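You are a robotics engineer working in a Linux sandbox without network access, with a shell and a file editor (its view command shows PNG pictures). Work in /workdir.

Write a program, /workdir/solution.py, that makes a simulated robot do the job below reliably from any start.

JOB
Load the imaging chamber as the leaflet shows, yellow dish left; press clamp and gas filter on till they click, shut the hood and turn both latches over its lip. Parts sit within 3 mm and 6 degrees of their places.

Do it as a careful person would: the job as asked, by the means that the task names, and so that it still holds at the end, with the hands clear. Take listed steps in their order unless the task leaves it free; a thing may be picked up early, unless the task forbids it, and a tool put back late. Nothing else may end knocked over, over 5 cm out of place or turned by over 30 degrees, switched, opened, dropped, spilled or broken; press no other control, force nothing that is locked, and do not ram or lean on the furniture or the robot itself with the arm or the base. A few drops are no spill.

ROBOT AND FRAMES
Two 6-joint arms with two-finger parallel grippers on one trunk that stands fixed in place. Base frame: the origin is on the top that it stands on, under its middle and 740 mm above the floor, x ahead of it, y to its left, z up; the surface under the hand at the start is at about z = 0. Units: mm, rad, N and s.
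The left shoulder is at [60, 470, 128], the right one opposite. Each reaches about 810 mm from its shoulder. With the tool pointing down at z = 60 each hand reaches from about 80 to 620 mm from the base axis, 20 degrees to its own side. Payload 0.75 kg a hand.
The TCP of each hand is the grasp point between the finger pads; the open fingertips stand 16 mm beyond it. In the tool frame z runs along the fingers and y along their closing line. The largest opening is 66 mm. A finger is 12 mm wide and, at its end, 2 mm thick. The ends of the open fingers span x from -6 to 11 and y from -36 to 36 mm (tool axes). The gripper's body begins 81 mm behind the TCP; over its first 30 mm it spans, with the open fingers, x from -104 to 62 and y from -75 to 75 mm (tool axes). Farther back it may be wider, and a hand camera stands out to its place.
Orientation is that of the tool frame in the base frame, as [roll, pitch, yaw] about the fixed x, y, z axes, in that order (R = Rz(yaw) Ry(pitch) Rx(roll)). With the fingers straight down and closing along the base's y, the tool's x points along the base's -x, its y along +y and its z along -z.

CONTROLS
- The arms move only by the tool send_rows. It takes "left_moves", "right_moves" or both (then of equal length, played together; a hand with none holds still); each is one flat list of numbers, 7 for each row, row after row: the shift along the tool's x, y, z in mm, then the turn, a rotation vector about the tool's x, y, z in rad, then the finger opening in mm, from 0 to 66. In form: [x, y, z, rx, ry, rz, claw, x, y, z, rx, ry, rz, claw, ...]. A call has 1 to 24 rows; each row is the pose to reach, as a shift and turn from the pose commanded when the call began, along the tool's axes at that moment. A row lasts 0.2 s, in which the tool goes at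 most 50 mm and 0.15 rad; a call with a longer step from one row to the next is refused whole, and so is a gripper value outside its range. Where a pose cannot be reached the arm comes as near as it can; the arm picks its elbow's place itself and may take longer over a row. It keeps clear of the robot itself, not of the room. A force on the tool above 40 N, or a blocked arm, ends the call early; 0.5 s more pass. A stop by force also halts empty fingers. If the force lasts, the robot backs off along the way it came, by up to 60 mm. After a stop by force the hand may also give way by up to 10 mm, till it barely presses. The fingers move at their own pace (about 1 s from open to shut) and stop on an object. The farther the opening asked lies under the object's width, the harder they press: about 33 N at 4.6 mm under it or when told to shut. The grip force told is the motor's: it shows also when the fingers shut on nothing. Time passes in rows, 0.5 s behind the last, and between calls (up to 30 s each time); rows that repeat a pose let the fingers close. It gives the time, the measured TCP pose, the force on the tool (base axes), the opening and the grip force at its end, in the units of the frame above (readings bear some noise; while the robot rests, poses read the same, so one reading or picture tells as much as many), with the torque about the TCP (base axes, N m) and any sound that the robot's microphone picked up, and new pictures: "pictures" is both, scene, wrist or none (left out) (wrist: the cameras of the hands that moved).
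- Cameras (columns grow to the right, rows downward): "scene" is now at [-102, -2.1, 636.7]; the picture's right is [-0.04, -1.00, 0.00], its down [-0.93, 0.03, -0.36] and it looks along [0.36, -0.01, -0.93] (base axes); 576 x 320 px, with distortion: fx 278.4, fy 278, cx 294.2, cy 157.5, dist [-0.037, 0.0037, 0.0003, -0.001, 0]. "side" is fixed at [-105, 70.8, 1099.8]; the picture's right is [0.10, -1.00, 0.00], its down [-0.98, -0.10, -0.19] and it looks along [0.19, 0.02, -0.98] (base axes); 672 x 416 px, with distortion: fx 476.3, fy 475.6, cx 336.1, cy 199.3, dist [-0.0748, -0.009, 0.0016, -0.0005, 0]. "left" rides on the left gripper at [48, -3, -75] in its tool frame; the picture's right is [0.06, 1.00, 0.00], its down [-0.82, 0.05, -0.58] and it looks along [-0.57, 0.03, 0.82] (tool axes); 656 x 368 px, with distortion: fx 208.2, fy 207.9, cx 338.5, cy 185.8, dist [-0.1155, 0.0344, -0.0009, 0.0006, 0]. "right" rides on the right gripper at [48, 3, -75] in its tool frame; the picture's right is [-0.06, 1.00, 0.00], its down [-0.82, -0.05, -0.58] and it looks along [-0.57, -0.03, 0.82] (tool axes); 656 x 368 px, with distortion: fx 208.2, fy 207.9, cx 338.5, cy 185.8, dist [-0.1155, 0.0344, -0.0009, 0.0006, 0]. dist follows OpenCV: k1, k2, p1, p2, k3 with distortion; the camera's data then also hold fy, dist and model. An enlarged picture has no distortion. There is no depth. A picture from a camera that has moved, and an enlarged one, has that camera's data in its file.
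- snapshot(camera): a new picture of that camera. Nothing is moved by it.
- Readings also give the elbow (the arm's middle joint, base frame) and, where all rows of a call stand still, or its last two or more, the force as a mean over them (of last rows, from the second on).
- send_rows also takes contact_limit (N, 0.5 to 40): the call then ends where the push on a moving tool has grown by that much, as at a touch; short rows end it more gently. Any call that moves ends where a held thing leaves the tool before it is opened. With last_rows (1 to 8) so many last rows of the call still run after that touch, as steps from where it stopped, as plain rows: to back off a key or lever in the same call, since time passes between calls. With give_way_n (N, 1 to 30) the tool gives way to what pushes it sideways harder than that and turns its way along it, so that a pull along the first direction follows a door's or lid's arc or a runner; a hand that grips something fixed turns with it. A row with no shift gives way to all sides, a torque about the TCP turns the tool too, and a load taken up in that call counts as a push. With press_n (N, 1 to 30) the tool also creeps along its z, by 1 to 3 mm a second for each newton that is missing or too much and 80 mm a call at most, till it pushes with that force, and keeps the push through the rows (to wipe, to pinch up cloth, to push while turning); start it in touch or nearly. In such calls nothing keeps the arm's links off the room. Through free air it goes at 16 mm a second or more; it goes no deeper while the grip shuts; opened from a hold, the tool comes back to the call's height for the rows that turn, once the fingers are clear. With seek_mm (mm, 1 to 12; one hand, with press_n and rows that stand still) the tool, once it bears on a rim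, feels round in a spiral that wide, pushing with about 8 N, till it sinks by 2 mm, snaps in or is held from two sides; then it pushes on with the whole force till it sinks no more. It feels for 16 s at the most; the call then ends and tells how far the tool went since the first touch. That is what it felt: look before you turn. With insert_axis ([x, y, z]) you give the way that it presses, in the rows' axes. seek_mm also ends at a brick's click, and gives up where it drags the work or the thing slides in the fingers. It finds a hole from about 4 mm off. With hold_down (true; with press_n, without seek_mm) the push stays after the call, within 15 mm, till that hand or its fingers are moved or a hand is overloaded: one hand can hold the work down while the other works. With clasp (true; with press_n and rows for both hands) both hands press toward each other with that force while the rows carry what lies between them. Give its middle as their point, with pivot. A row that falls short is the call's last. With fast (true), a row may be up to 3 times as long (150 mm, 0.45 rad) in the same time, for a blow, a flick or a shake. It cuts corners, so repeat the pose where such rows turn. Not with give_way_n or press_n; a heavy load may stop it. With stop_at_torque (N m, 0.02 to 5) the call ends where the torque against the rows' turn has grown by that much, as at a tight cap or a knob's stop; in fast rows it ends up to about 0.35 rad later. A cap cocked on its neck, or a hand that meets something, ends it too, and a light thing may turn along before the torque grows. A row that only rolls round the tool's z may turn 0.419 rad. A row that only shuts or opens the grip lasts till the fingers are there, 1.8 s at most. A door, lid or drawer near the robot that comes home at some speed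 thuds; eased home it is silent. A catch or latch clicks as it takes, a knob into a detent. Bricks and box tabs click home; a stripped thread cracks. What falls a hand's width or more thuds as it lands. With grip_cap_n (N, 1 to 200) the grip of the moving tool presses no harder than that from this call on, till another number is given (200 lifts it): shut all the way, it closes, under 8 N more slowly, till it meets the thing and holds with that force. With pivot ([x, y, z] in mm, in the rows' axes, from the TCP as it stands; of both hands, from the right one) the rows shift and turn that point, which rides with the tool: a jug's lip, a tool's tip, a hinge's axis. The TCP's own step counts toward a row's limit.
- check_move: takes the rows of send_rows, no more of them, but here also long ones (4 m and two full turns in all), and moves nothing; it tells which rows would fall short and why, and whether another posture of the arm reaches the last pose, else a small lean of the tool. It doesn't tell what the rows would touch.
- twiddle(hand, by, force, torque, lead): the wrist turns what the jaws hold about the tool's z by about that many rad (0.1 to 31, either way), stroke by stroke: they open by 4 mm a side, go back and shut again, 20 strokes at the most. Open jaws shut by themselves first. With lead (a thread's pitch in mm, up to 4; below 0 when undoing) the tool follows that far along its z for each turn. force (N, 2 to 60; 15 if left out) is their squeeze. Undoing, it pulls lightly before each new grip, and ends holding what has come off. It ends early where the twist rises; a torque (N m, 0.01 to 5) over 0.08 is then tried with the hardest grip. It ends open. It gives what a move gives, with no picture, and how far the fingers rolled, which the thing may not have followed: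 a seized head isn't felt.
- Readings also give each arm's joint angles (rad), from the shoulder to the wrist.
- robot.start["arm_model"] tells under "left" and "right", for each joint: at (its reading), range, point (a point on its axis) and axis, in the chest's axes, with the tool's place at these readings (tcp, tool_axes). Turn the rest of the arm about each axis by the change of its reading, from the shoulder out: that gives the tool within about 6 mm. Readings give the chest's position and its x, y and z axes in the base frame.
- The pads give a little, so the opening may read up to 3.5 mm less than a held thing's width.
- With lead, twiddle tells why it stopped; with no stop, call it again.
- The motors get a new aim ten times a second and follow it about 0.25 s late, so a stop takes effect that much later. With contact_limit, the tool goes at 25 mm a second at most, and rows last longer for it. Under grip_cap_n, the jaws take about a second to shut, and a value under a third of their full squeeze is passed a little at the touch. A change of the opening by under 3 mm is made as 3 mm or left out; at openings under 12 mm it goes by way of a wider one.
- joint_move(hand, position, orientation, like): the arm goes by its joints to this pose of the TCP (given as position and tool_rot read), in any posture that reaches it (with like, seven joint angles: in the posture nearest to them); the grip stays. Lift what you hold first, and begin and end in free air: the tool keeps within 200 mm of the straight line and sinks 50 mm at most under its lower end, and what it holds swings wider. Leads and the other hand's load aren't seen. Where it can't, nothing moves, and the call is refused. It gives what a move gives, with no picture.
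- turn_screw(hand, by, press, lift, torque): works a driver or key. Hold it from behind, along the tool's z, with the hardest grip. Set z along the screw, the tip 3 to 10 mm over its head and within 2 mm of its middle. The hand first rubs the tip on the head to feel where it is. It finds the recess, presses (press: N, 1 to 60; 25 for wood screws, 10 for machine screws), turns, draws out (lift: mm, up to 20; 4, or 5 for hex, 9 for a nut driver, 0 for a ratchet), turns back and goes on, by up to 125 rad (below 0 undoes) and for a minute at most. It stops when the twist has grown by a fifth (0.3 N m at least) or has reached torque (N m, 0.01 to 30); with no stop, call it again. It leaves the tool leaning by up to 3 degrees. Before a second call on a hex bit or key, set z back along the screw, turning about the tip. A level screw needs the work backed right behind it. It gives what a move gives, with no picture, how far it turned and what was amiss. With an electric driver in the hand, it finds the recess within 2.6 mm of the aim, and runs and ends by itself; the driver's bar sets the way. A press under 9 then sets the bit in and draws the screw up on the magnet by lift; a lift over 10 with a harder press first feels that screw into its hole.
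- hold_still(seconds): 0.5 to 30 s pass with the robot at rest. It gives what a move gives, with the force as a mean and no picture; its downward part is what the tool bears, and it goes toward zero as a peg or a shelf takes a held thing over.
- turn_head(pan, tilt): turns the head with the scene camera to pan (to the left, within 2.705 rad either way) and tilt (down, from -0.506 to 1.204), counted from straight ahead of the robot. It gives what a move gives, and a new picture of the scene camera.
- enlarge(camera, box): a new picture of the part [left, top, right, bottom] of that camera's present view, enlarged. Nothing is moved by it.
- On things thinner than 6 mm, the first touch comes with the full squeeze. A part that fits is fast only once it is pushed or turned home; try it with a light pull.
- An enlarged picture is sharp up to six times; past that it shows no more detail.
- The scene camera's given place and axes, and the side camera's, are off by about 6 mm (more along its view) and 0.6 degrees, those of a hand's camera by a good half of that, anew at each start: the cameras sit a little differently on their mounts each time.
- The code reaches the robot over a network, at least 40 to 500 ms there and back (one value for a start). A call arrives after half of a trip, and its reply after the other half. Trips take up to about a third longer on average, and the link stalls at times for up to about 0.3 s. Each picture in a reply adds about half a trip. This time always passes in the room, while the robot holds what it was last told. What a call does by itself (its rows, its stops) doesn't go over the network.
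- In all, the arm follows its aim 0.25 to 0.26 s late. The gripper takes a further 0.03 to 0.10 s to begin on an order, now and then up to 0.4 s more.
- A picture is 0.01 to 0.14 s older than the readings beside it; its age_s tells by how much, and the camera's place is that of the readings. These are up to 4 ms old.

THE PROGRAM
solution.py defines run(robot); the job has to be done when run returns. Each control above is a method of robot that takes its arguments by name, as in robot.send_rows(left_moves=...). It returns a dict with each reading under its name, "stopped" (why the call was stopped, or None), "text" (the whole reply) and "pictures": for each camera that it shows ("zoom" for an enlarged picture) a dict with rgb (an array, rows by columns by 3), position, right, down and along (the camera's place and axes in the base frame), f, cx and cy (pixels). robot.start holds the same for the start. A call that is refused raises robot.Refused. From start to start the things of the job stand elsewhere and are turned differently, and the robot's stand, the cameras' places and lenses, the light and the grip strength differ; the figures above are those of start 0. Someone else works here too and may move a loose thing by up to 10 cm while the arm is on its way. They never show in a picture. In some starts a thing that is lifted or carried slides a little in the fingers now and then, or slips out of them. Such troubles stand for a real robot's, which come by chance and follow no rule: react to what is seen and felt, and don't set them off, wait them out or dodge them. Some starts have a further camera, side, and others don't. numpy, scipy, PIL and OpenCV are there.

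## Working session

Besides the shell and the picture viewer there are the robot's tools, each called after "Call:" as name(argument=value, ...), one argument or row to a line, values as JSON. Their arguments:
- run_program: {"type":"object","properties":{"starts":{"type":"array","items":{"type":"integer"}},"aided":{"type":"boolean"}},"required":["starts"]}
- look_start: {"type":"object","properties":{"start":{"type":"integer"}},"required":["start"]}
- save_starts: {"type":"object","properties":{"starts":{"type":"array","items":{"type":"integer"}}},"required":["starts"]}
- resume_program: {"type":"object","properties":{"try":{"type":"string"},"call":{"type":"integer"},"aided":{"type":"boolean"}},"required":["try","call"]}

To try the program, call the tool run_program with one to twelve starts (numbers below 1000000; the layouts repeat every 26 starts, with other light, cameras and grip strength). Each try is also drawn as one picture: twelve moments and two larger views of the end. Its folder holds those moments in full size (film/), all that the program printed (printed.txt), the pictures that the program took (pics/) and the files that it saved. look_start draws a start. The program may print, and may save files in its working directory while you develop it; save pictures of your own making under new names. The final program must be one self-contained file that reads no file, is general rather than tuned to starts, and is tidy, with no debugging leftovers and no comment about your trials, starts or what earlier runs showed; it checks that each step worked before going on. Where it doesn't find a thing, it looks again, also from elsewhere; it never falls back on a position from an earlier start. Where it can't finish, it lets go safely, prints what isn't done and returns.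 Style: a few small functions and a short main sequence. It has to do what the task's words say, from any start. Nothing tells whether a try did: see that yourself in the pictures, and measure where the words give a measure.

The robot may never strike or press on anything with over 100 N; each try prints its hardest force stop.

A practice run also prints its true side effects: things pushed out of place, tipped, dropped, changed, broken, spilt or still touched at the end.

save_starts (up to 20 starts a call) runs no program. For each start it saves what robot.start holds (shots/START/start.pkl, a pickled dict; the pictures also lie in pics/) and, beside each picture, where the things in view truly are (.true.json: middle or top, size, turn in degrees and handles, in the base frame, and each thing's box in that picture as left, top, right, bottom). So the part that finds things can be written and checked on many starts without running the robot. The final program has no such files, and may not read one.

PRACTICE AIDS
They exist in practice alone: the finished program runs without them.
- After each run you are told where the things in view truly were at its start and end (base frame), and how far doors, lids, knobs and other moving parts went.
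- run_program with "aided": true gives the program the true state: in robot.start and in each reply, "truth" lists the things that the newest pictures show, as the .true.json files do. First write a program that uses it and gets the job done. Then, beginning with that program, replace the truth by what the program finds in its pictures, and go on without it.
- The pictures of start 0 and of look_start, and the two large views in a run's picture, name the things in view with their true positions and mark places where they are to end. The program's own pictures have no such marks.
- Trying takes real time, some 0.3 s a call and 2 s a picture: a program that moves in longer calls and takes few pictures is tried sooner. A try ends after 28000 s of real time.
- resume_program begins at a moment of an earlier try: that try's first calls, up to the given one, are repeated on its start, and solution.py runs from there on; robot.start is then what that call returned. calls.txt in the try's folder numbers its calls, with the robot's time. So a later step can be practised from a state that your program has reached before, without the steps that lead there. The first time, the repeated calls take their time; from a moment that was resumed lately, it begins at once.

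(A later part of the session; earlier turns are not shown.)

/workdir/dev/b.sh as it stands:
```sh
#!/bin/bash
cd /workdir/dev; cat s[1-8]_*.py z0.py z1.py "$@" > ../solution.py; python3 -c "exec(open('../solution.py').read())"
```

```bash
cd /workdir/dev; cat s6_steps.py; cat z0.py z1.py
```

```text
# ------------------------------------------------------------------ the steps of the job

# Where to aim beside a place, in turn: away from the shoulder and sideways. A pressing hand drifts outward.
AIMS = ((-1.2, 0), (-2, .4), (-.5, -.4), (-1.2, 1), (-1.2, -1), (0, .4), (-2.5, -.4))


def tool_at(tips, yaw, lean=0.0):
    """The tool's pose with its fingertips at a pose's origin, leaning about its closing line."""
    return tips @ shift(z=5 * abs(np.sin(lean))) @ spin(z=yaw) @ DOWN @ spin(y=lean) @ inv(TIPS)


def strain(hand, pose, others, opening):
    """How cramped, far or awkward it is for the hand to come down to this pose; infinite if it cannot."""
    slack = min(hand.slack(shift(z=z) @ pose) for z in (0, 50))
    awkward = 8 * wrap(yaw_of(pose @ DOWN) - hand.yaw, 2 * PI) ** 2 + 150 * (1 + pose[2, 2])
    if slack < -15 or awkward > 70:
        return np.inf
    gaps = np.min([hand.gaps(shift(z=z) @ pose, others, opening) for z in (0, 25, 50)], axis=0)
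    cramped = np.square((12 - gaps).clip(min=0)).sum() + 500 * (gaps.min() < 1)
    return awkward + cramped + np.square(min(0, slack - 15)) if gaps.min() > -3 else np.inf


def cheapest(plans, opening, what):
    """Of plans (cost, hand, ways, choice), the hand and choice of the best whose ways are in reach."""
    trials = [(plan[0] + extra, spare, *plan[1:]) for plan in plans if plan[0] < np.inf
              for spare, extra in ((12, 0), (6, 30), (0, 150))]
    for _, spare, hand, ways, choice in sorted(trials, key=lambda trial: trial[0])[:150]:
        if all(hand.reaches(way, opening, spare) for way in ways):
            return hand, choice
    raise Trouble(f"no hand reaches {what}")


def grips(part):
    """The ways to take a part: how far along it, the turn about it, the lean, and the sideways roll of the hand."""
    leans = np.radians((0, -9, -18, 9))
    if part.solids is TROUGH:
        return product((0, -25, 25, -45, 45), (0, PI), leans, np.radians((0, -10, 10, -20, 20)))
    return product([0], np.radians(range(0, 360, 15)), leans, [0])


def lowering_pose(part):
    """The part's pose as it is let go. The trough leans forward, to keep the gripper off the hood."""
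    return part.place() @ shift(z=2) @ spin(x=np.radians(-11)) if part.solids is TROUGH else part.place()


def plan_grip(cell, part):
    """The hand, its pose on the lying part, its pose on the lifted part, and the pose at which the part is let go."""
    others, plans = cell.bodies(part), []

    @cache
    def strain_at_seat(hand, along, turn, lean):
        grip = tool_at(shift(along, 0, part.tips), turn, lean)
        return strain(hand, lowering_pose(part) @ grip, others, part.width + 6)

    for hand, (along, turn, lean, roll) in product(cell.hands, grips(part)):
        grip, hold = (tool_at(shift(along, 0, part.tips) @ spin(x=angle), turn, lean) for angle in (roll, 0))
        cost = abs(along) / 2 + 150 * abs(roll) + strain(hand, part.pose @ grip, others, part.width + 16)
        cost += 40 * sum(len(between(failed, part.pose @ grip, 20)) == 1 for failed in part.tried)
        for way in np.radians(range(0, 360, 180 if part.period else 15)) if cost < np.inf else []:
            goal = lowering_pose(part) @ spin(z=way)
            seating = strain_at_seat(hand, along * np.cos(way), round((turn + way) % (2 * PI), 4), lean)
            plans.append((cost + seating, hand, ([part.pose @ grip], [goal @ hold]), (grip, hold, goal)))
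    return cheapest(plans, part.width + 16, f"the {part.name} and its place")


def pick(hand, part, grip, hold):
    """Comes down on the part, measuring it on the way, and lifts it."""
    planned = part.pose
    part.tried += (planned @ grip,)
    hand.jaws(min(66, part.width + 16))
    hand.look()
    hand.travel(shift(z=55) @ part.pose @ grip)
    for height, across in ((28, 8), (3, 2), (0, 2)):
        pose = hand.measure(part, doubt(across, across / 2, .01, across / 100))
        part.pose = level(pose, pose[2, 3])
        if offset(part, part.pose, planned)[0] > 20:
            raise Trouble(f"the {part.name} has been moved")
        if height:
            hand.settle(shift(z=height) @ part.pose @ grip, within=1)
    hand.go(part.pose @ grip, step=3)
    if abs(hand.jaws(0) - part.width + 1) > 3.5:
        raise Trouble(f"the {part.name} is not in the fingers")
    part.origin = part.pose @ grip @ inv(hold)
    hand.load, hand.hold = part, inv(hand.pose()) @ part.origin
    hand.go(shift(z=25) @ hand.pose(), step=6)
    watch(hand, doubt(2, 2, .04, .04))


def watch(hand, covariance=doubt(1.5, 1.5, .02, .02)):
    """Measures the held part anew, and returns its pose."""
    pose = hand.measure(hand.load, covariance)
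    hand.hold = inv(hand.pose()) @ pose
    return pose


def offset(part, pose, goal):
    """How far the part's outline is beside and above where it would be at goal."""
    corners = part.solids[0].corners * (1, 1, 0) if part.period else np.zeros((1, 3))
    away = apply(pose, corners) - apply(goal, corners)
    return np.hypot(*away[:, :2].T).max(), away[:, 2].max()


def line_up(hand, goal):
    """Holds the part exactly at goal."""
    for _ in range(4):
        hand.settle(goal @ inv(hand.hold))
        beside, above = offset(hand.load, watch(hand), goal)
        if beside < 1 and abs(above) < 3:
            return


def lower(hand, part, goal):
    """Lowers the part to goal and tells whether it got home. Only one that is nearly home is pressed hard."""
    tool = goal @ inv(hand.hold)
    hand.clicked = False
    hand.go(shift(z=part.entry / 2) @ tool, step=1.3)
    hand.push(tool[2, 3] - 0.3, 14)
    if part.clicks and hand.pose()[2, 3] < tool[2, 3] + 4:
        with suppress(Trouble):
            hand.push(tool[2, 3] - 5, 35)
    hand.go(hand.pose())
    return hand.clicked if part.clicks else offset(part, watch(hand), goal)[1] < 1.5


def set_down(hand, part, goal):
    """Carries the part over its place and lowers it, aiming a little differently each time it catches."""
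    hand.travel(shift(z=part.entry + 20) @ goal @ inv(hand.hold))
    watch(hand, doubt(3, 3, .05, .05))
    hand.settle(shift(z=part.entry + 15) @ goal @ inv(hand.hold), within=1.5)
    for out, aside in AIMS:
        aim = shift(*apply(spin(z=hand.inverse(hand.pose())[0]), (out, aside, 0))) @ goal
        watch(hand)
        line_up(hand, shift(z=part.entry + 4) @ aim)
        if lower(hand, part, aim):
            return
        hand.go(shift(z=part.entry + 10) @ goal @ inv(hand.hold), step=3)
    raise Trouble(f"the {part.name} does not go into its place")


def let_go(hand, width):
    hand.load = None
    hand.jaws(min(66, width + 9))
    hand.go(hand.pose() @ shift(z=-25), step=5)


def load(cell, part):
    """Puts a part in its place, and makes sure by its click or by a picture that it sits there."""
    if part.fixed:
        return
    cell.survey()
    hand, (grip, hold, goal) = plan_grip(cell, part)
    pick(hand, part, grip, hold)
    set_down(hand, part, goal)
    part.pose, part.fixed = part.place(), part.clicks
    let_go(hand, part.width)
    if not part.fixed:
        part.pose = hand.measure(part, doubt(2, 2, .03, .02))
        beside, above = offset(part, part.pose, part.place())
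        if beside > 3 or above > 2:
            raise Trouble(f"the {part.name} does not sit in its place")
        part.pose, part.fixed = level(part.pose, part.place()[2, 3]), True


def hood_angle(cell, view, guesses):
    """Measures how far the hood stands open."""
    hinge, covariance = cell.hood_at(0), doubt(.5, .5, .003, .003)
    covariance[3:, 3:] += np.outer(hinge[:3, 1], hinge[:3, 1]) * 0.08 ** 2
    pose, quality, _ = max((fit(view, HOOD, cell.hood_at(angle), covariance) for angle in guesses),
                           key=lambda result: result[1])
    if quality < 0.35:
        raise Trouble("the hood is not found")
    turned = inv(hinge) @ pose
    angle = np.arctan2(turned[0, 2], turned[0, 0])
    angle = HOOD_OPEN if angle > HOOD_OPEN - 0.07 else max(0, angle)
    cell.hood.pose = cell.hood_at(angle)
    return angle


def shut_hood(cell):
    """Holds the handle so lightly that it swivels in the fingers, and eases the hood home."""
    def grip(angle, lean):
        handle = shift(*apply(cell.hood_at(angle), HANDLE))
        return handle @ tool_at(shift(), yaw_of(cell.chamber.pose), lean * angle / HOOD_OPEN) @ shift(z=6)

    view = cell.close_up("scene", cell.picture("scene"), [box(both(130), both(90), (0, 170))], cell.chamber.pose)
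    view.blockers = MAST
    start, others, plans = hood_angle(cell, view, np.linspace(HOOD_OPEN, 0, 10)), cell.bodies(cell.hood), []
    for hand, lean in product(cell.hands, np.radians((0, -8, -16))):
        way = [grip(angle, lean) for angle in (start, 0)]
        plans.append((sum(strain(hand, pose, others, 40) for pose in way), hand, [[pose] for pose in way], lean))
    hand, lean = cheapest(plans, 40, "the hood")
    hand.jaws(50)
    hand.travel(shift(z=45) @ grip(start, lean))
    for height in (15, 0):
        hand.look()
        hand.settle(shift(z=height) @ grip(start, lean), within=1)
    if abs(hand.jaws(0, force=10) - 29) > 4:
        raise Trouble("the hood's handle is not in the fingers")
    hand.follow([grip(angle, lean) for angle in np.radians(np.r_[102:15:-3, 15:7:-1, 7:-1.2:-.25]) if angle < start])
    cell.hood.pose = cell.hood_at(0)
    let_go(hand, 30)
    hand.go(shift(z=40) @ hand.pose())
    if hood_angle(cell, hand.look(cell.hood), [0]) > 0.02:
        raise Trouble("the hood is not shut")


def turn_latch(cell, latch, by):
    """Turns a latch about its axis, with the hand leaning away from the hood."""
    start, others, plans = shift(*latch.pose[:3, 3]) @ spin(z=yaw_of(cell.chamber.pose)), cell.bodies(latch), []

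    def grip(share, yaw, lean):
        return start @ shift(z=40) @ spin(y=-lean) @ tool_at(shift(), yaw + share * by)

    def share_turned():
        turn = yaw_of(inv(start) @ hand.measure(latch, doubt(.5, .5, .005, .3)))
        latch.pose = start @ spin(z=turn)
        return wrap(turn / by - 0.5, 2) + 0.5

    for hand, yaw, lean in product(cell.hands, both(PI / 2), np.radians((0, 3, 6))):
        way = [grip(share, yaw, lean) for share in (0, .5, 1)]
        plans.append((sum(strain(hand, pose, others, 14) for pose in way), hand, [way], (yaw, lean)))
    hand, choice = cheapest(plans, 16, f"the {latch.name}")
    hand.jaws(40)
    hand.travel(shift(z=45) @ grip(0, *choice))
    share = share_turned()
    hand.jaws(16)
    for height in (22, 12):
        hand.look()
        hand.settle(shift(z=height) @ grip(share, *choice))
    hand.go(grip(share, *choice), step=3)
    if abs(hand.jaws(0) - 6) > 3:
        raise Trouble(f"the {latch.name} is not in the fingers")
    hand.follow([grip(share, *choice) for share in np.linspace(share, 1.02, 20)])
    latch.pose = start @ spin(z=by)
    let_go(hand, 6)
    if share_turned() < 0.95:
        raise Trouble(f"the {latch.name} is not turned home")


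def put_back(hand, part):
    hand.go(shift(z=20) @ hand.pose())
    hand.travel(shift(z=part.entry + 15) @ part.origin @ inv(hand.hold))
    with suppress(Trouble):
        watch(hand)
        line_up(hand, shift(z=part.entry + 4) @ part.origin)
    hand.go(shift(z=3) @ part.origin @ inv(hand.hold), step=2)
    hand.push((part.origin @ inv(hand.hold))[2, 3] - 5, 14)
    hand.go(hand.pose())


def clear_hands(cell):
    """Puts back a part that is still held, lets go and parks."""
    for hand in cell.hands:
        if hand.load:
            if hand.jaws(0) > hand.load.width - 5:
                put_back(hand, hand.load)
            hand.load.pose = None
        if not hand.parked():
            with suppress(Trouble):
                let_go(hand, hand.reading("opening"))
            hand.park()


def attempt(cell, step, *details):
    """Tries a step a few times, each time with the hands clear at first, and tells whether it worked."""
    for _ in range(5):
        try:
            clear_hands(cell)
            step(cell, *details)
            return True
        except (Trouble, cell.robot.Refused) as trouble:
            print(trouble)
    return False


def run(robot):
    cell = Cell(robot)
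    steps = [("find the chamber", Cell.set_up),
             *((f"load the {part.name}", load, part) for part in cell.parts),
             ("shut the hood", shut_hood),
             *((f"turn the {latch.name}", turn_latch, latch, by) for latch, by in zip(cell.latches, both(PI / 2)))]
    while steps and attempt(cell, *steps[0][1:]):
        steps.pop(0)
    if not attempt(cell, clear_hands):
        steps.append(("clear the hands", clear_hands))
    print("Not done: " + ", ".join(name for name, *_ in steps) if steps else "The chamber is loaded, shut and latched.")

import pickle as _pk, time as _time
np.set_printoptions(precision=1, suppress=True, linewidth=220)
_LOG=[]; _fit=fit; _OUT=open('log.txt','w')
def log(*a): print(*a,file=_OUT,flush=True)
def _show(view,solids,pose,text,sc=1.5):
    im=(255*(view.rgb/255)**0.75).astype(np.uint8)
    im=cv2.resize(im,None,fx=sc,fy=sc,interpolation=cv2.INTER_CUBIC)[:,:,::-1].copy()
    px,nr,_,tones=outline(view,solids,pose)
    if len(px):
        gap,w=nearest_edges(view,px,nr,tones,.8)
        for u,k in zip(px,w): cv2.circle(im,tuple(np.round(((u+0.5)*sc-0.5)*16).astype(int).tolist()),14,(0,255,0) if k>.15 else (255,0,255),-1,cv2.LINE_AA,4)
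    cv2.putText(im,text,(3,14),0,0.5,(0,0,0),3); cv2.putText(im,text,(3,14),0,0.5,(0,255,255),1)
    return im
def fit(view,solids,guess,covariance,tries=3):
    r=_fit(view,solids,guess,covariance,tries); n=len(_LOG)
    name=next((k for k,v in globals().items() if v is solids),'marks' if len(solids)>8 else 'other')
    t=twist_to(guess,r[0]); npx=len(outline(view,solids,r[0])[0])
    text='fit %d %s q=%.2f n=%d d=%s %s'%(n,name,r[1],npx,t[:3],np.degrees(t[3:])); log('   ',text)
    cv2.imwrite('fit_%03d.jpg'%n,_show(view,solids,r[0],text),[1,88])
    _LOG.append(dict(name=name,rgb=view.rgb.astype(np.uint8),focal=view.focal,centre=view.centre,dist=view.dist,view=view.pose,guess=guess,cov=covariance,pose=r[0],q=r[1]))
    return r
def dump(): _pk.dump(_LOG,open('fits.pkl','wb'))

_run=run; _TR={}
def _wrapm(cls,name,after):
    f=getattr(cls,name)
    def g(self,*a,**k):
        try: return f(self,*a,**k)
        finally: after(self,*a,**k)
    setattr(cls,name,g)
def _after_send(h,aims,**k):
    r=h.reply; extra=[l for l in r['text'].split('\n') if any(w in l.lower() for w in('sound','click','thud','heard','short','stop'))]
    log(h.side,'t=%.0f'%r['t'],'rows',len(aims),'at',h.pose()[:3,3],'F',np.array(h.reading('wrist_force')),'open',h.reading('opening'),r['stopped'] or '',*extra)
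_wrapm(Hand,'send',_after_send)
def _after_settle(h,goal,within=.5):
    t=twist_to(h.pose(),goal); log('  settled miss',t[:3],np.degrees(t[3:]),'sag',h.sag*1000)
_wrapm(Hand,'settle',_after_settle)
def _after_look(h,at=None): log('  look err',np.degrees(h.error[:6]),h.error[6:])
_wrapm(Hand,'look',_after_look)
_reaches=Hand.reaches
def _r2(h,poses,opening,spare):
    r=_reaches(h,poses,opening,spare)
    if not r or spare<12: log('   reaches',h.side,poses[0][:3,3],spare,r)
    return r
Hand.reaches=_r2
_print=print
def print(*a,**k):
    _print(*a,**k)
    if 'file' not in k: log('!!',*a)
def _trace(name):
    f=globals()[name]
    def g(*a,**k):
        t0=_time.time(); log('>>',name,*[x.name for x in a if hasattr(x,'name')])
        r=f(*a,**k)
        if name=='plan_grip': log('   plan',r[0].side,'yaw',np.degrees(yaw_of(a[1].pose@r[1][0]@DOWN)).round(),'lean',np.degrees(np.arcsin(r[1][0][2,0])).round(),r[1][0][:3,3],'seat yaw',np.degrees(yaw_of(r[1][2]@r[1][1]@DOWN)).round(),'%.1fs'%(_time.time()-t0))
        if name=='hood_angle': log('   hood at %.1f'%np.degrees(r))
        if name=='offset': log('   offset %.2f %.2f'%r,(a[1]-a[2])[:3,3],np.degrees(twist_to(a[2],a[1])[3:]))
        return r
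    globals()[name]=g
for _n in('load','plan_grip','pick','set_down','line_up','lower','let_go','offset','shut_hood','turn_latch','put_back','hood_angle'):
    if _n in globals(): _trace(_n)
def run(robot):
    try: _run(robot)
    except Trouble as e: print('GAVE UP',e)
    finally: dump()
```

```bash
cd /workdir/dev; ./b.sh; ls ../runs | tail -8; cat stats.py
```

```text
030_start8
030_start9
031_start10
031_start11
031_start12
031_start26
031_start29
031_start30
import sys,re,glob,collections
for d in sys.argv[1:]:
    L=open(d+'/log.txt').read().split('\n'); q={}; step=''; notes=[]; F=0; cnt=collections.Counter(); fin=[]
    for i,l in enumerate(L):
        m=re.match(r'\s+fit (\d+) (\w+) q=([\d.]+) n=(\d+)',l)
        if m and int(m[4])>=12 and (m[2] not in q or float(m[3])<q[m[2]][0]): q[m[2]]=(float(m[3]),m[1])
        if l.startswith('>> load') or l.startswith('>> shut') or l.startswith('>> turn'): step=l[3:].replace('load ','').replace('cover of the ','c.')
        if l.startswith('>> lower'): cnt[step]+=1
        if 'wiggled' in l: notes.append('wiggle@'+step)
        if l.startswith('!!'): notes.append(l[:70]+'@'+step)
        if 'thud' in l: notes.append('THUD@'+step)
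        m=re.search(r'F \[\s*([-\d.]+)\s+([-\d.]+)\s+([-\d.]+)',l)
        if m:
            f=sum(float(x)**2 for x in m.groups())**.5
            if f>F: F,Fs=f,step
        if l.startswith('   offset') and any('let_go' in x for x in L[i-9:i]): fin.append('%s/%s'%tuple('%.1f'%float(x) for x in l.split()[1:3]))
    print(d.split('/')[-1],'Fmax %.0f@%s'%(F,Fs),' '.join('%s %.2f#%s'%(k[:4],*v) for k,v in q.items()))
    print('    seated',' '.join(fin),'| relower',{k:v for k,v in cnt.items() if v>1},'|',notes)
```

Call:
run_program(
  starts=[11,37,31,32],
  aided=true,
)

```text
start 11: the program ran to its end; ended at 732 s after 464 calls; force stops 0; side effects: none; picture: runs/032_start11/film.png
truly, at the start (base frame, mm): wick trough middle [414.0, 108.0, 10.0], turned -83.0 degrees; dish carrier middle [205.0, 227.0, 17.0], turned -81.0 degrees; imaging dish middle [110.0, -260.0, 7.0], turned -69.0 degrees; dish cover middle [249.0, -188.0, 5.0], turned -95.0 degrees; imaging dish middle [118.0, -179.0, 7.0], turned -98.0 degrees; dish cover middle [329.0, -277.0, 5.0], turned -89.0 degrees; dish clamp middle [8.0, 235.0, 8.0], turned -100.0 degrees; gas filter middle [341.0, -181.0, 24.0], turned -58.0 degrees; chamber hood middle [316.0, 20.0, 85.0], turned to 105.0 degrees (shut 0.0, open 105.0); filter peg middle [341.0, -181.0, 7.0], turned -58.0 degrees; right hood latch middle [137.0, -36.0, 38.0], turned to 0.0 degrees (shut 90.0, open 0.0); left hood latch middle [137.0, 76.0, 38.0], turned to 0.0 degrees (shut 90.0, open 0.0); leaflet middle [435.0, 407.0, 133.0], turned -90.0 degrees
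truly, at the end (base frame, mm): wick trough middle [248.0, 20.0, 26.0], turned -90.0 degrees; dish carrier middle [195.0, 19.0, 33.0], turned -90.0 degrees; imaging dish middle [195.0, 53.0, 26.0], turned -69.0 degrees; dish cover middle [195.0, -15.0, 31.0], turned -95.0 degrees; imaging dish middle [195.0, -15.0, 26.0], turned -100.0 degrees; dish cover middle [196.0, 53.0, 31.0], turned -90.0 degrees; dish clamp middle [195.0, 19.0, 45.0], turned -90.0 degrees; gas filter middle [215.0, -90.0, 42.0], turned -28.0 degrees; leaflet middle [435.0, 407.0, 133.0], turned -90.0 degrees; filter peg middle [341.0, -181.0, 7.0], turned -58.0 degrees
truly, parts that move: chamber hood turns from 0 (shut) to 105 (open) degrees: 105 at the start, -0 to 105 on the way, -0 at the end; right hood latch turns from 90 (shut) to 0 (open) degrees: 0 at the start, 0 to 90 on the way, 90 at the end; left hood latch turns from 90 (shut) to 0 (open) degrees: 0 at the start, 0 to 90 on the way, 90 at the end
The chamber is loaded, shut and latched.

start 37: the program ran to its end; ended at 849 s after 473 calls; force stops 0; side effects: none; picture: runs/032_start37/film.png
truly, at the start (base frame, mm): wick trough middle [414.0, 108.0, 10.0], turned -83.0 degrees; dish carrier middle [205.0, 227.0, 17.0], turned -81.0 degrees; imaging dish middle [110.0, -260.0, 7.0], turned -69.0 degrees; dish cover middle [249.0, -188.0, 5.0], turned -95.0 degrees; imaging dish middle [118.0, -179.0, 7.0], turned -98.0 degrees; dish cover middle [329.0, -277.0, 5.0], turned -89.0 degrees; dish clamp middle [8.0, 235.0, 8.0], turned -100.0 degrees; gas filter middle [341.0, -181.0, 24.0], turned -58.0 degrees; chamber hood middle [316.0, 20.0, 85.0], turned to 105.0 degrees (shut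 0.0, open 105.0); filter peg middle [341.0, -181.0, 7.0], turned -58.0 degrees; left hood latch middle [137.0, 76.0, 38.0], turned to 0.0 degrees (shut 90.0, open 0.0); right hood latch middle [137.0, -36.0, 38.0], turned to 0.0 degrees (shut 90.0, open 0.0); leaflet middle [435.0, 407.0, 133.0], turned -90.0 degrees
truly, at the end (base frame, mm): wick trough middle [247.0, 20.0, 26.0], turned -90.0 degrees; dish carrier middle [196.0, 20.0, 33.0], turned -90.0 degrees; imaging dish middle [196.0, 54.0, 26.0], turned -70.0 degrees; dish cover middle [196.0, 53.0, 31.0], turned -95.0 degrees; imaging dish middle [196.0, -14.0, 26.0], turned -99.0 degrees; dish cover middle [196.0, -14.0, 31.0], turned -89.0 degrees; dish clamp middle [196.0, 20.0, 45.0], turned -90.0 degrees; gas filter middle [215.0, -90.0, 42.0], turned -26.0 degrees; leaflet middle [435.0, 407.0, 133.0], turned -90.0 degrees; filter peg middle [341.0, -181.0, 7.0], turned -58.0 degrees
truly, parts that move: chamber hood turns from 0 (shut) to 105 (open) degrees: 105 at the start, 0 to 105 on the way, -0 at the end; left hood latch turns from 90 (shut) to 0 (open) degrees: 0 at the start, 0 to 90 on the way, 90 at the end; right hood latch turns from 90 (shut) to 0 (open) degrees: 0 at the start, 0 to 90 on the way, 90 at the end
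The chamber is loaded, shut and latched.

start 31: the program ran to its end; ended at 668 s after 445 calls; force stops 0; side effects: none; picture: runs/032_start31/film.png
truly, at the start (base frame, mm): wick trough middle [320.0, 253.0, 10.0], turned -70.0 degrees; dish carrier middle [203.0, 255.0, 17.0], turned -103.0 degrees; imaging dish middle [5.0, -228.0, 7.0], turned -60.0 degrees; dish cover middle [176.0, -170.0, 5.0], turned -121.0 degrees; imaging dish middle [24.0, -157.0, 7.0], turned -109.0 degrees; dish cover middle [276.0, -218.0, 5.0], turned -80.0 degrees; dish clamp middle [8.0, 130.0, 8.0], turned -97.0 degrees; gas filter middle [404.0, -208.0, 24.0], turned -106.0 degrees; chamber hood middle [316.0, 20.0, 85.0], turned to 105.0 degrees (shut 0.0, open 105.0); left hood latch middle [137.0, 76.0, 38.0], turned to 0.0 degrees (shut 90.0, open 0.0); filter peg middle [404.0, -208.0, 7.0], turned -106.0 degrees; leaflet middle [487.0, 376.0, 133.0], turned -92.0 degrees; right hood latch middle [137.0, -36.0, 38.0], turned to 0.0 degrees (shut 90.0, open 0.0)
truly, at the end (base frame, mm): wick trough middle [248.0, 20.0, 26.0], turned -90.0 degrees; dish carrier middle [197.0, 20.0, 33.0], turned -90.0 degrees; imaging dish middle [197.0, 53.0, 26.0], turned -61.0 degrees; dish cover middle [197.0, 52.0, 31.0], turned -121.0 degrees; imaging dish middle [197.0, -14.0, 26.0], turned -108.0 degrees; dish cover middle [196.0, -15.0, 31.0], turned -80.0 degrees; dish clamp middle [197.0, 20.0, 45.0], turned -90.0 degrees; gas filter middle [215.0, -90.0, 42.0], turned -107.0 degrees; leaflet middle [487.0, 376.0, 133.0], turned -92.0 degrees; filter peg middle [402.0, -209.0, 7.0], turned -106.0 degrees
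truly, parts that move: chamber hood turns from 0 (shut) to 105 (open) degrees: 105 at the start, -0 to 105 on the way, -0 at the end; left hood latch turns from 90 (shut) to 0 (open) degrees: 0 at the start, 0 to 90 on the way, 90 at the end; right hood latch turns from 90 (shut) to 0 (open) degrees: 0 at the start, 0 to 90 on the way, 90 at the end
The chamber is loaded, shut and latched.

start 32: the program ran to its end; ended at 809 s after 466 calls; force stops 0; side effects: none; picture: runs/032_start32/film.png
truly, at the start (base frame, mm): wick trough middle [261.0, 282.0, 10.0], turned -91.0 degrees; dish carrier middle [145.0, 277.0, 17.0], turned -82.0 degrees; imaging dish middle [53.0, -254.0, 7.0], turned -99.0 degrees; dish cover middle [218.0, -136.0, 5.0], turned -72.0 degrees; imaging dish middle [92.0, -104.0, 7.0], turned -107.0 degrees; dish cover middle [225.0, -219.0, 5.0], turned -91.0 degrees; dish clamp middle [25.0, 292.0, 8.0], turned -59.0 degrees; gas filter middle [307.0, -167.0, 24.0], turned -61.0 degrees; chamber hood middle [266.0, 70.0, 85.0], turned to 105.0 degrees (shut 0.0, open 105.0); leaflet middle [401.0, 338.0, 133.0], turned -92.0 degrees; filter peg middle [307.0, -167.0, 7.0], turned -61.0 degrees; right hood latch middle [87.0, 14.0, 38.0], turned to 0.0 degrees (shut 90.0, open 0.0); left hood latch middle [87.0, 126.0, 38.0], turned to 0.0 degrees (shut 90.0, open 0.0)
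truly, at the end (base frame, mm): wick trough middle [197.0, 69.0, 26.0], turned -90.0 degrees; dish carrier middle [146.0, 69.0, 33.0], turned -90.0 degrees; imaging dish middle [146.0, 104.0, 26.0], turned -99.0 degrees; dish cover middle [146.0, 104.0, 31.0], turned -89.0 degrees; imaging dish middle [146.0, 35.0, 26.0], turned -107.0 degrees; dish cover middle [146.0, 34.0, 31.0], turned -92.0 degrees; dish clamp middle [146.0, 69.0, 45.0], turned -90.0 degrees; gas filter middle [165.0, -40.0, 42.0], turned -61.0 degrees; leaflet middle [401.0, 338.0, 133.0], turned -92.0 degrees; filter peg middle [307.0, -168.0, 7.0], turned -61.0 degrees; left hood latch middle [88.0, 125.0, 38.0], turned to 90.0 degrees (shut 90.0, open 0.0)
truly, parts that move: chamber hood turns from 0 (shut) to 105 (open) degrees: 105 at the start, -0 to 105 on the way, -0 at the end; right hood latch turns from 90 (shut) to 0 (open) degrees: 0 at the start, 0 to 90 on the way, 90 at the end; left hood latch turns from 90 (shut) to 0 (open) degrees: 0 at the start, 0 to 90 on the way, 90 at the end
The chamber is loaded, shut and latched.
```

```bash
cd /workdir; python3 dev/stats.py runs/032_*; grep -n "plan " runs/032_start11/log.txt runs/032_start37/log.txt | head -20
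```

```text
032_start11 Fmax 27@shut_hood mark 0.25#29 othe 0.66#2 LEAF 0.94#6 TROU 0.03#8 CARR 0.72#68 DISH 0.49#44 COVE 0.64#132 CLAM 0.70#179 FILT 0.55#197 HOOD 0.04#204 LATC 0.45#219
    seated 1.3/0.8 0.1/0.4 0.4/-0.0 0.5/0.1 0.7/-0.4 0.4/-0.4 | relower {} | ['!! The chamber is loaded, shut and latched.@turn_latch right latch']
032_start31 Fmax 30@clamp mark 0.48#175 othe 0.66#2 LEAF 0.98#6 TROU 0.83#33 CARR 0.70#57 DISH 0.57#36 COVE 0.42#121 CLAM 0.75#166 FILT 0.60#182 HOOD 0.00#193 LATC 0.72#208
    seated 1.4/0.4 0.9/-0.3 0.3/-0.3 0.9/-0.1 1.8/-0.7 0.8/-0.7 | relower {} | ['!! The chamber is loaded, shut and latched.@turn_latch right latch']
032_start32 Fmax 28@clamp mark 0.16#182 othe 0.58#2 LEAF 0.98#6 TROU 0.58#33 CARR 0.68#60 DISH 0.54#39 COVE 0.67#124 CLAM 0.70#167 FILT 0.60#191 HOOD 0.04#196 LATC 0.42#211
    seated 0.4/0.2 0.0/0.2 0.8/0.2 0.8/-0.0 1.0/-0.4 1.0/-0.5 | relower {} | ['THUD@shut_hood', '!! The chamber is loaded, shut and latched.@turn_latch right latch']
032_start37 Fmax 28@shut_hood mark 0.00#171 othe 0.66#2 LEAF 0.98#6 TROU 0.00#8 CARR 0.82#62 DISH 0.42#90 COVE 0.55#126 CLAM 0.67#176 FILT 0.59#192 HOOD 0.09#201 LATC 0.84#222
    seated 1.0/0.8 0.5/0.3 0.1/0.1 0.5/0.0 0.3/-0.3 0.1/-0.5 | relower {} | ['!! The chamber is loaded, shut and latched.@turn_latch right latch']
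runs/032_start11/log.txt:40:   plan left yaw -83.0 lean -0.0 [ 2.6  2.8 27.8] seat yaw -90.0 0.8s
runs/032_start11/log.txt:139:   plan left yaw -82.0 lean -0.0 [ 2.6  0.  27. ] seat yaw -90.0 1.0s
runs/032_start11/log.txt:244:   plan right yaw 90.0 lean -0.0 [ 0.   2.6 22.5] seat yaw 90.0 1.2s
runs/032_start11/log.txt:343:   plan right yaw 90.0 lean -0.0 [ 0.   2.6 22.5] seat yaw 90.0 1.3s
runs/032_start11/log.txt:436:   plan right yaw 90.0 lean -0.0 [ 0.   2.6 18.5] seat yaw 90.0 1.2s
runs/032_start11/log.txt:528:   plan right yaw 90.0 lean -0.0 [ 0.   2.6 18.5] seat yaw 90.0 1.2s
runs/032_start11/log.txt:619:   plan left yaw -100.0 lean -0.0 [-2.6  0.  21. ] seat yaw -90.0 1.1s
runs/032_start11/log.txt:703:   plan right yaw 60.0 lean -0.0 [ 1.3  2.3 26. ] seat yaw 90.0 1.3s
runs/032_start37/log.txt:39:   plan left yaw -82.0 lean -0.0 [ 2.6  2.8 27.8] seat yaw -89.0 1.0s
runs/032_start37/log.txt:142:   plan left yaw -81.0 lean -0.0 [ 2.6  0.  27. ] seat yaw -89.0 1.2s
runs/032_start37/log.txt:237:   plan right yaw 90.0 lean -0.0 [ 0.   2.6 22.5] seat yaw 91.0 1.5s
runs/032_start37/log.txt:342:   plan right yaw 90.0 lean -0.0 [ 0.   2.6 22.5] seat yaw 91.0 1.4s
runs/032_start37/log.txt:435:   plan right yaw 90.0 lean -0.0 [ 0.   2.6 18.5] seat yaw 91.0 1.5s
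runs/032_start37/log.txt:528:   plan right yaw 90.0 lean -0.0 [ 0.   2.6 18.5] seat yaw 91.0 1.4s
runs/032_start37/log.txt:618:   plan left yaw -99.0 lean -0.0 [-2.6  0.  21. ] seat yaw -89.0 1.2s
runs/032_start37/log.txt:705:   plan right yaw 60.0 lean -0.0 [ 1.3  2.3 26. ] seat yaw 91.0 1.3s
```

View /workdir/runs/032_start11/film.png

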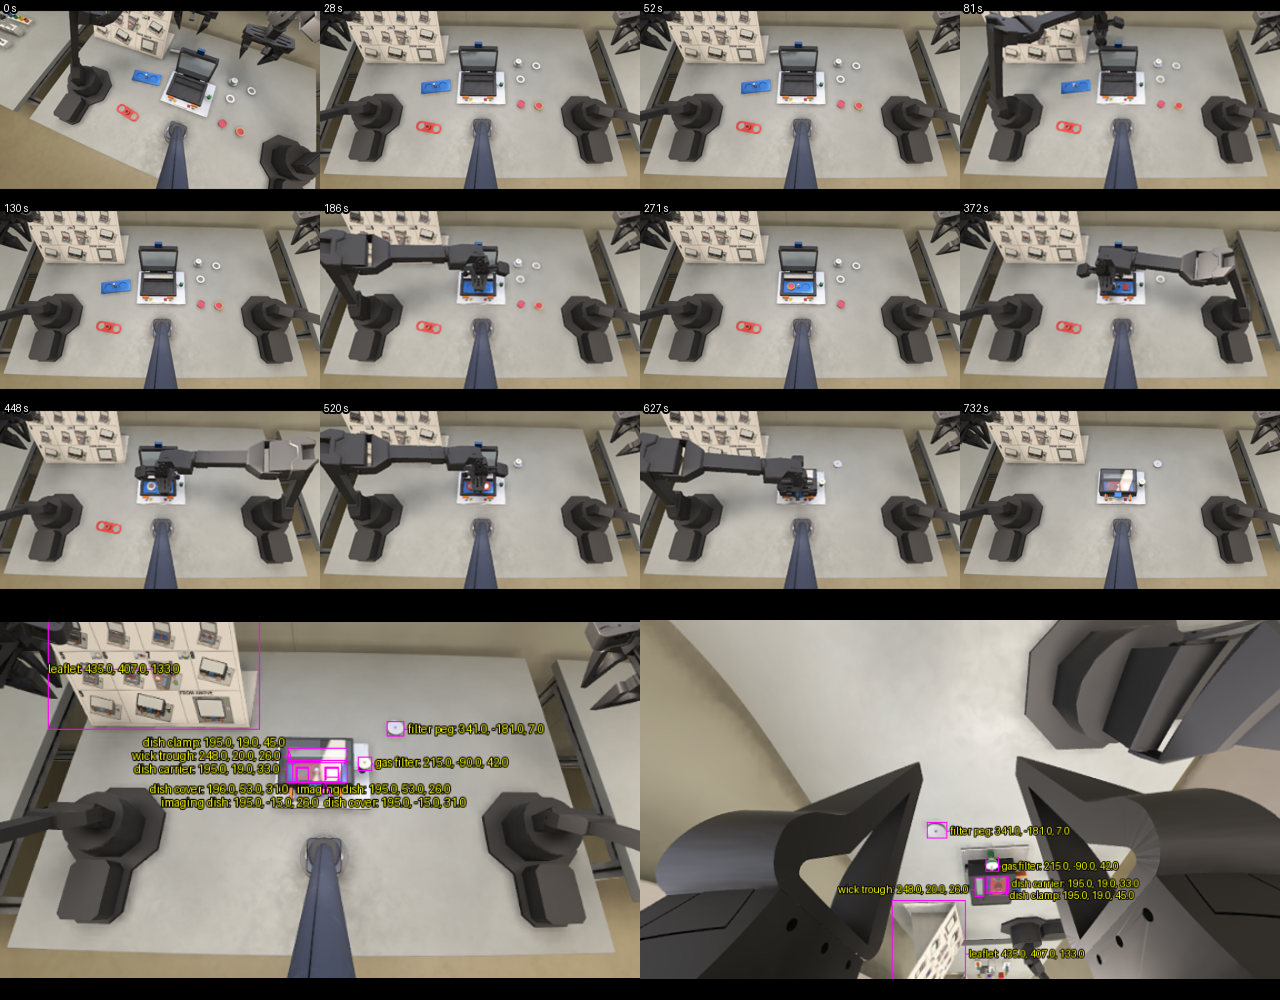

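```bash
cd /workdir; sed -n '/>> shut_hood/,/>> turn_latch/p' runs/032_start32/log.txt | grep -v "fit .* HOOD" | cut -c1-220; echo; sed -n '/>> shut_hood/,/>> turn_latch/p' runs/032_start37/log.txt | grep -v "fit .* HOOD" | cut -c1-220; sed -n 1,40p runs/032_start37/log.txt | cut -c1-200
```

```text
>> shut_hood
>> hood_angle
   hood at 105.0
left t=658 rows 1 at [252.7 469.2 258.3] F [-0.6  0.4 -1.5] open 49.9 
left t=663 rows 24 at [291.9  70.5 204.1] F [-7.6 13.7 -7.1] open 49.9 
left t=664 rows 1 at [292.   70.4 204.2] F [-7.1 13.3 -6.2] open 49.9 
    fit 202 marks q=0.71 n=180 d=[0.4 3.3 1.1] [ 0.3  0.1 -0. ]
  look err [ 0.4  0.2 -0.7 -2.3  0.6 -0.5] [ 4.6  5.2 -2.5]
left t=667 rows 9 at [292.4  69.9 174.7] F [  7.8 -15.4   4.4] open 49.9 
left t=669 rows 6 at [292.3  70.2 174.5] F [  7.6 -15.3   3.4] open 49.9 
left t=672 rows 7 at [292.9  71.2 174.8] F [  9.  -15.6   3.5] open 49.9 
  settled miss [ 0.2 -0.2  0.6] [ 0.  -0.2 -0. ] sag [  0.4 -16.3  -8.1   1.1   0.7   0.3]
left t=673 rows 1 at [292.9  71.3 174.9] F [  8.1 -14.9   2.9] open 49.9 
    fit 203 marks q=0.73 n=144 d=[-0.4  0.  -0. ] [0. 0. 0.]
  look err [ 0.4  0.2 -0.7 -2.3  0.6 -0.5] [ 4.6  5.3 -2.6]
left t=675 rows 7 at [293.7  71.9 160.7] F [ 0.5 -2.2  5.6] open 49.9 
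left t=677 rows 6 at [293.   71.8 159.9] F [ 1.3 -2.9  5.3] open 49.9 
  settled miss [ 0.  -0.8  0.5] [-0.1  0.1 -0. ] sag [ -0.7 -12.9 -13.8   0.1   4.7  -0.1]
left t=680 rows 1 at [292.7  71.2 158.8] F [ 0.3 -1.2  3.6] open 32.0 
left t=696 rows 71 at [97.5 71.4 58. ] F [ 1.  -0.7  5. ] open 31.9 
>> let_go
left t=697 rows 1 at [95.2 71.4 57.3] F [-0.8  0.7  3.5] open 38.9  heard: thud
left t=699 rows 7 at [95.  70.  82.1] F [ 0.  -0.9 -8.2] open 38.9 
left t=701 rows 4 at [ 94.9  68.9 122.4] F [ 0.6  0.1 -7.4] open 38.9 
left t=702 rows 1 at [ 94.9  68.8 122.8] F [-0.2 -1.5 -8. ] open 38.9 
    fit 204 marks q=0.80 n=631 d=[-0.4 -0.3 -1.2] [ 0.2  0.3 -0. ]
  look err [ 0.2 -0.  -0.6 -2.1  0.5 -0.7] [ 4.9  5.8 -2.5]
>> hood_angle
   hood at 0.3
>> let_go
left t=704 rows 1 at [ 95.   69.1 125.1] F [ 0.5 -0.1 -6.1] open 47.9 
left t=706 rows 6 at [ 94.6  68.2 149.2] F [ 0.8 -0.2 -7.2] open 47.9 
left t=713 rows 26 at [249.9 470.6 262. ] F [-4.7 -0.2 -8. ] open 47.9 
>> turn_latch left latch

>> shut_hood
>> hood_angle
   hood at 105.0
left t=704 rows 1 at [252.5 483.5 257.1] F [-2.4 -0.8 -2.1] open 50.2 
left t=711 rows 26 at [345.7  31.5 205.1] F [-12.6  20.4  -9.2] open 50.2 
left t=712 rows 1 at [345.8  31.4 205.2] F [-10.7  20.9  -8.5] open 50.2 
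    fit 207 marks q=0.75 n=131 d=[-0.3  2.5  1.3] [0.2 0.  0. ]
  look err [-0.1  0.  -0.4  1.1  1.8 -3.6] [10.1  9.6 -2.2]
left t=715 rows 9 at [345.4  30.6 173.1] F [ 12.3 -22.1   6.4] open 50.2 
left t=717 rows 7 at [345.2  31.3 174.2] F [ 12.8 -24.4   6.3] open 50.2 
  settled miss [0.5 0.4 2.2] [0.2 0.  0. ] sag [ -0.5 -21.6  -8.2  -0.7   0.7  -1.7]
left t=718 rows 1 at [345.1  31.4 174.3] F [ 13.1 -22.    5.2] open 50.2 
    fit 208 marks q=0.79 n=130 d=[0.3 0.  0.2] [-0. -0. -0.]
  look err [-0.1  0.  -0.3  1.   1.8 -3.7] [10.   9.6 -2.2]
left t=721 rows 7 at [345.   31.5 164.6] F [  8.2 -17.9   4.5] open 50.2 
  settled miss [ 0.6  0.2 -3.2] [0.2 0.  0.1] sag [ -0.1 -20.2  -5.2  -0.1  -2.3  -2.9]
left t=724 rows 1 at [344.9  31.8 161.8] F [  6.2 -11.6  -0.4] open 32.0 
left t=740 rows 71 at [150.9  30.2  56.8] F [ 0.9 -4.6  3.7] open 32.0 
>> let_go
left t=742 rows 1 at [150.4  30.4  56.1] F [ 0.6 -3.9  4. ] open 38.9 
left t=744 rows 7 at [149.7  31.2  79.8] F [ 1.2 -0.1 -7.6] open 38.9 
left t=745 rows 4 at [149.8  30.9 117.8] F [ 0.3 -0.8 -7.4] open 38.9 
left t=746 rows 1 at [149.8  31.  118.5] F [ 0.6 -1.7 -7.7] open 38.9 
    fit 209 marks q=0.72 n=615 d=[ 0.4  1.  -1.7] [0.3 0.2 0. ]
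  look err [-0.3 -0.2 -0.3  1.2  1.6 -3.8] [ 9.9  9.8 -2. ]
>> hood_angle
   hood at 0.3
>> let_go
left t=748 rows 1 at [148.9  30.5 121. ] F [ 1.3 -4.7 -5.7] open 47.9 
left t=750 rows 6 at [148.5  31.  143.6] F [ 0.2 -1.4 -7.6] open 47.9 
left t=757 rows 26 at [249.  469.5 260.5] F [-5.7 -0.3 -8.8] open 47.9 
>> turn_latch left latch
>> let_go
left t=1 rows 1 at [340.4  92.  220.4] F [-4.8  5.6 -4.2] open 66.0 
left t=3 rows 7 at [340.3  92.1 243.5] F [-12.4  16.5 -10.5] open 66.0 
left t=8 rows 19 at [246.9 468.6 259.8] F [ 6.8 -1.7  3.4] open 66.0 
>> let_go
right t=10 rows 1 at [ 315.5 -157.6  220.8] F [1.2 1.6 0.8] open 66.0 
right t=12 rows 6 at [ 315.9 -157.1  243.4] F [ -8.  -10.8  -6.7] open 66.0 
right t=16 rows 18 at [ 247.  -470.8  259.7] F [6.5 0.4 4.2] open 66.0 
    fit 0 marks q=0.84 n=576 d=[-2.2  2.2 -1.5] [-0.   0.1  0.5]
    fit 1 marks q=0.89 n=583 d=[ -4.5 -16.3   1.9] [-0.2 -0.2 -0.3]
left t=25 rows 1 at [248.8 469.9 257.5] F [-0.1 -0.6  0.8] open 40.0 
left t=26 rows 1 at [248.8 469.9 257.4] F [0.2 0.4 1.5] open 40.0 
    fit 2 other q=0.66 n=198 d=[-1.4  0.3 -2.5] [ 0.1 -0.2  0.2]
left t=28 rows 1 at [248.8 470.  257.4] F [-0.4  0.4  1.2] open 40.0 
    fit 3 marks q=0.79 n=342 d=[-26.6 -20.3  12.7] [-1.4 -1.2 -3.7]
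  look err [ 2.2  0.7  0.2  1.4  0.2 -1.4] [2.  5.2 0.6]
right t=29 rows 1 at [ 249.2 -470.1  257.5] F [-1.2 -1.5 -2.7] open 40.0 
right t=30 rows 1 at [ 249.2 -470.1  257.5] F [-1.4 -0.8 -1.9] open 40.0 
    fit 4 other q=0.66 n=198 d=[-0.3 -0.4  1.9] [-0.1 -0.1 -0.2]
right t=32 rows 1 at [ 249.2 -470.1  257.6] F [-1.6  0.1 -2. ] open 40.0 
    fit 5 marks q=0.81 n=468 d=[ -5.8 -27.1 -25.6] [-3.4  0.2 -0.7]
  look err [ 0.1  0.9 -0.2  3.4 -0.8 -0.2] [ 5.2 -0.7 -1.6]
>> load trough
    fit 6 LEAFLET q=0.98 n=72 d=[1.3 0.6 2.3] [0.4 0.1 0.5]
    fit 7 TROUGH q=0.08 n=266 d=[ 1.7 -2.7  0.1] [-0.   0.   0.6]
    fit 8 TROUGH q=0.00 n=266 d=[1.9 0.6 0.2] [-0.   0.   0.6]
    fit 9 TROUGH q=0.12 n=261 d=[ 1.2 -0.1  0.2] [0.  0.  0.1]
    fit 10 TROUGH q=0.03 n=266 d=[ 1.4 -1.2  0.1] [-0.   0.   0.6]
    fit 11 TROUGH q=0.42 n=131 d=[-2.1  1.2 -0.2] [-0.  -0.   0.2]
    fit 12 TROUGH q=0.78 n=266 d=[ 0.9 -1.3 -1.3] [ 0.2  0.  -0.4]
    fit 13 CARRIER q=0.98 n=253 d=[-0.3  0.4  0.3] [-0.1 -0.2 -0.8]
    fit 14 DISH q=0.73 n=100 d=[-0.7  2.3 -0.7] [ 0.  0. -0.]
    fit 15 DISH q=0.83 n=100 d=[-0.5  1.4 -1. ] [ 0.   0.  -0.1]
    fit 16 COVER q=0.85 n=102 d=[-1.3  1.1 -1.3] [ 0.   0.1 -0.1]
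    fit 17 COVER q=0.89 n=102 d=[-0.7  1.9 -1.3] [ 0.   0.1 -0.1]
    fit 18 CLAMP q=0.96 n=220 d=[0.3 0.4 0.2] [ 0.1 -0.1  2.8]
    fit 19 FILTER q=0.93 n=48 d=[0.7 0.3 0.1] [-0. -0.  0.]
>> plan_grip trough
   plan left yaw -82.0 lean -0.0 [ 2.6  2.8 27.8] seat yaw -89.0 1.0s
>> pick trough
```

```bash
cd /workdir; for d in runs/03*_start* runs/02[89]_*; do echo -n "$(basename $d):$(ls $d/pics | grep -c side) "; done; echo; ls shots; cat dev/zx.py; ls runs/032_start11 | head -20; ls runs/032_start11/pics | head
```

```text
030_start8:4 030_start9:4 031_start10:4 031_start11:6 031_start12:4 031_start26:4 031_start29:4 031_start30:4 032_start11:6 032_start31:4 032_start32:4 032_start37:6 028_start27:4 029_start27:4 
0
1
10
11
12
2
3
4
5
6
7
8
9

def push2(self, height, force, lag):
    start, top = self.aim, self.pose()[2, 3]
    for depth in np.arange(1.5, 40, 1.5):
        if self.pose()[2, 3] < height or self.reading("wrist_force")[2] > force or self.clicked:
            break
        sunk = min(depth, top - self.pose()[2, 3] + lag)
        arm, wrist = (self.inverse(shift(z=-z) @ start) for z in (depth, sunk))
        self.send([self.forward(np.r_[arm[:3], wrist[3:]])])
    return depth
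def set_down(hand, part, goal):
    hand.travel(shift(z=part.entry + 20) @ goal @ inv(hand.hold))
    watch(hand, doubt(3, 3, .05, .05))
    hand.settle(shift(z=part.entry + 15) @ goal @ inv(hand.hold), within=1.5)
    out=goal[:2,3]-hand.shoulder[:2]; out/=np.linalg.norm(out); R=np.array([out,(-out[1],out[0])])
    trials=[(b,lag) for b in (0,1,2,3) for lag in (40,3)] if part.name in('trough','yellow dish','red dish','clamp','gas filter','carrier') else [(0,3),(1,3),(1,40)]
    for n,(b,lag) in enumerate(trials+[(1,3)]*5):
        last=n>=len(trials)
        g=shift(*-b*out)@goal
        watch(hand); line_up(hand, shift(z=part.entry+4)@g)
        p0=hand.pose()@hand.hold
        tool=g@inv(hand.hold); hand.clicked=False
        hand.go(shift(z=part.entry / 2) @ tool, step=1.3)
        p1=hand.pose()@hand.hold
        d=push2(hand,tool[2,3]+(3 if part.clicks else -.3),12,lag)
        if last and part.clicks and hand.pose()[2,3]<tool[2,3]+4: d+=push2(hand,tool[2,3]-5,35,lag)
        p2=hand.pose()@hand.hold; F=np.array(hand.reading('wrist_force'))
        hand.go(hand.pose()); p3=watch(hand)
        f=lambda p: '%5.1f %4.1f %4.1f t%.1f'%(*(R@(p-goal)[:2,3]),(p-goal)[2,3],np.degrees(np.arccos(min(1,(p[:3,2]@goal[:3,2])))))
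        above=offset(part,p3,goal)[1]
        _print('%-8s'%part.name[:8],hand.side[0],b,'%2d'%lag,'|',f(p0),'|',f(p1),'|',f(p2),'d%.0f F%.0f'%(d,F[2]),'|',f(p3),'above %.1f'%above,'CLICK' if hand.clicked else '')
        if hand.clicked or last and not part.clicks and above<1.3: return
        hand.go(shift(z=part.entry + 10) @ goal @ inv(hand.hold), step=3)
    raise Trouble('no')
calls.txt
film
film.png
fit_000.jpg
fit_001.jpg
fit_002.jpg
fit_003.jpg
fit_004.jpg
fit_005.jpg
fit_006.jpg
fit_007.jpg
fit_008.jpg
fit_009.jpg
fit_010.jpg
fit_011.jpg
fit_012.jpg
fit_013.jpg
fit_014.jpg
fit_015.jpg
fit_016.jpg
000_left.json
000_left.png
000_right.json
000_right.png
000_scene.json
000_scene.png
000_side.json
000_side.png
011_scene.json
011_scene.png
```

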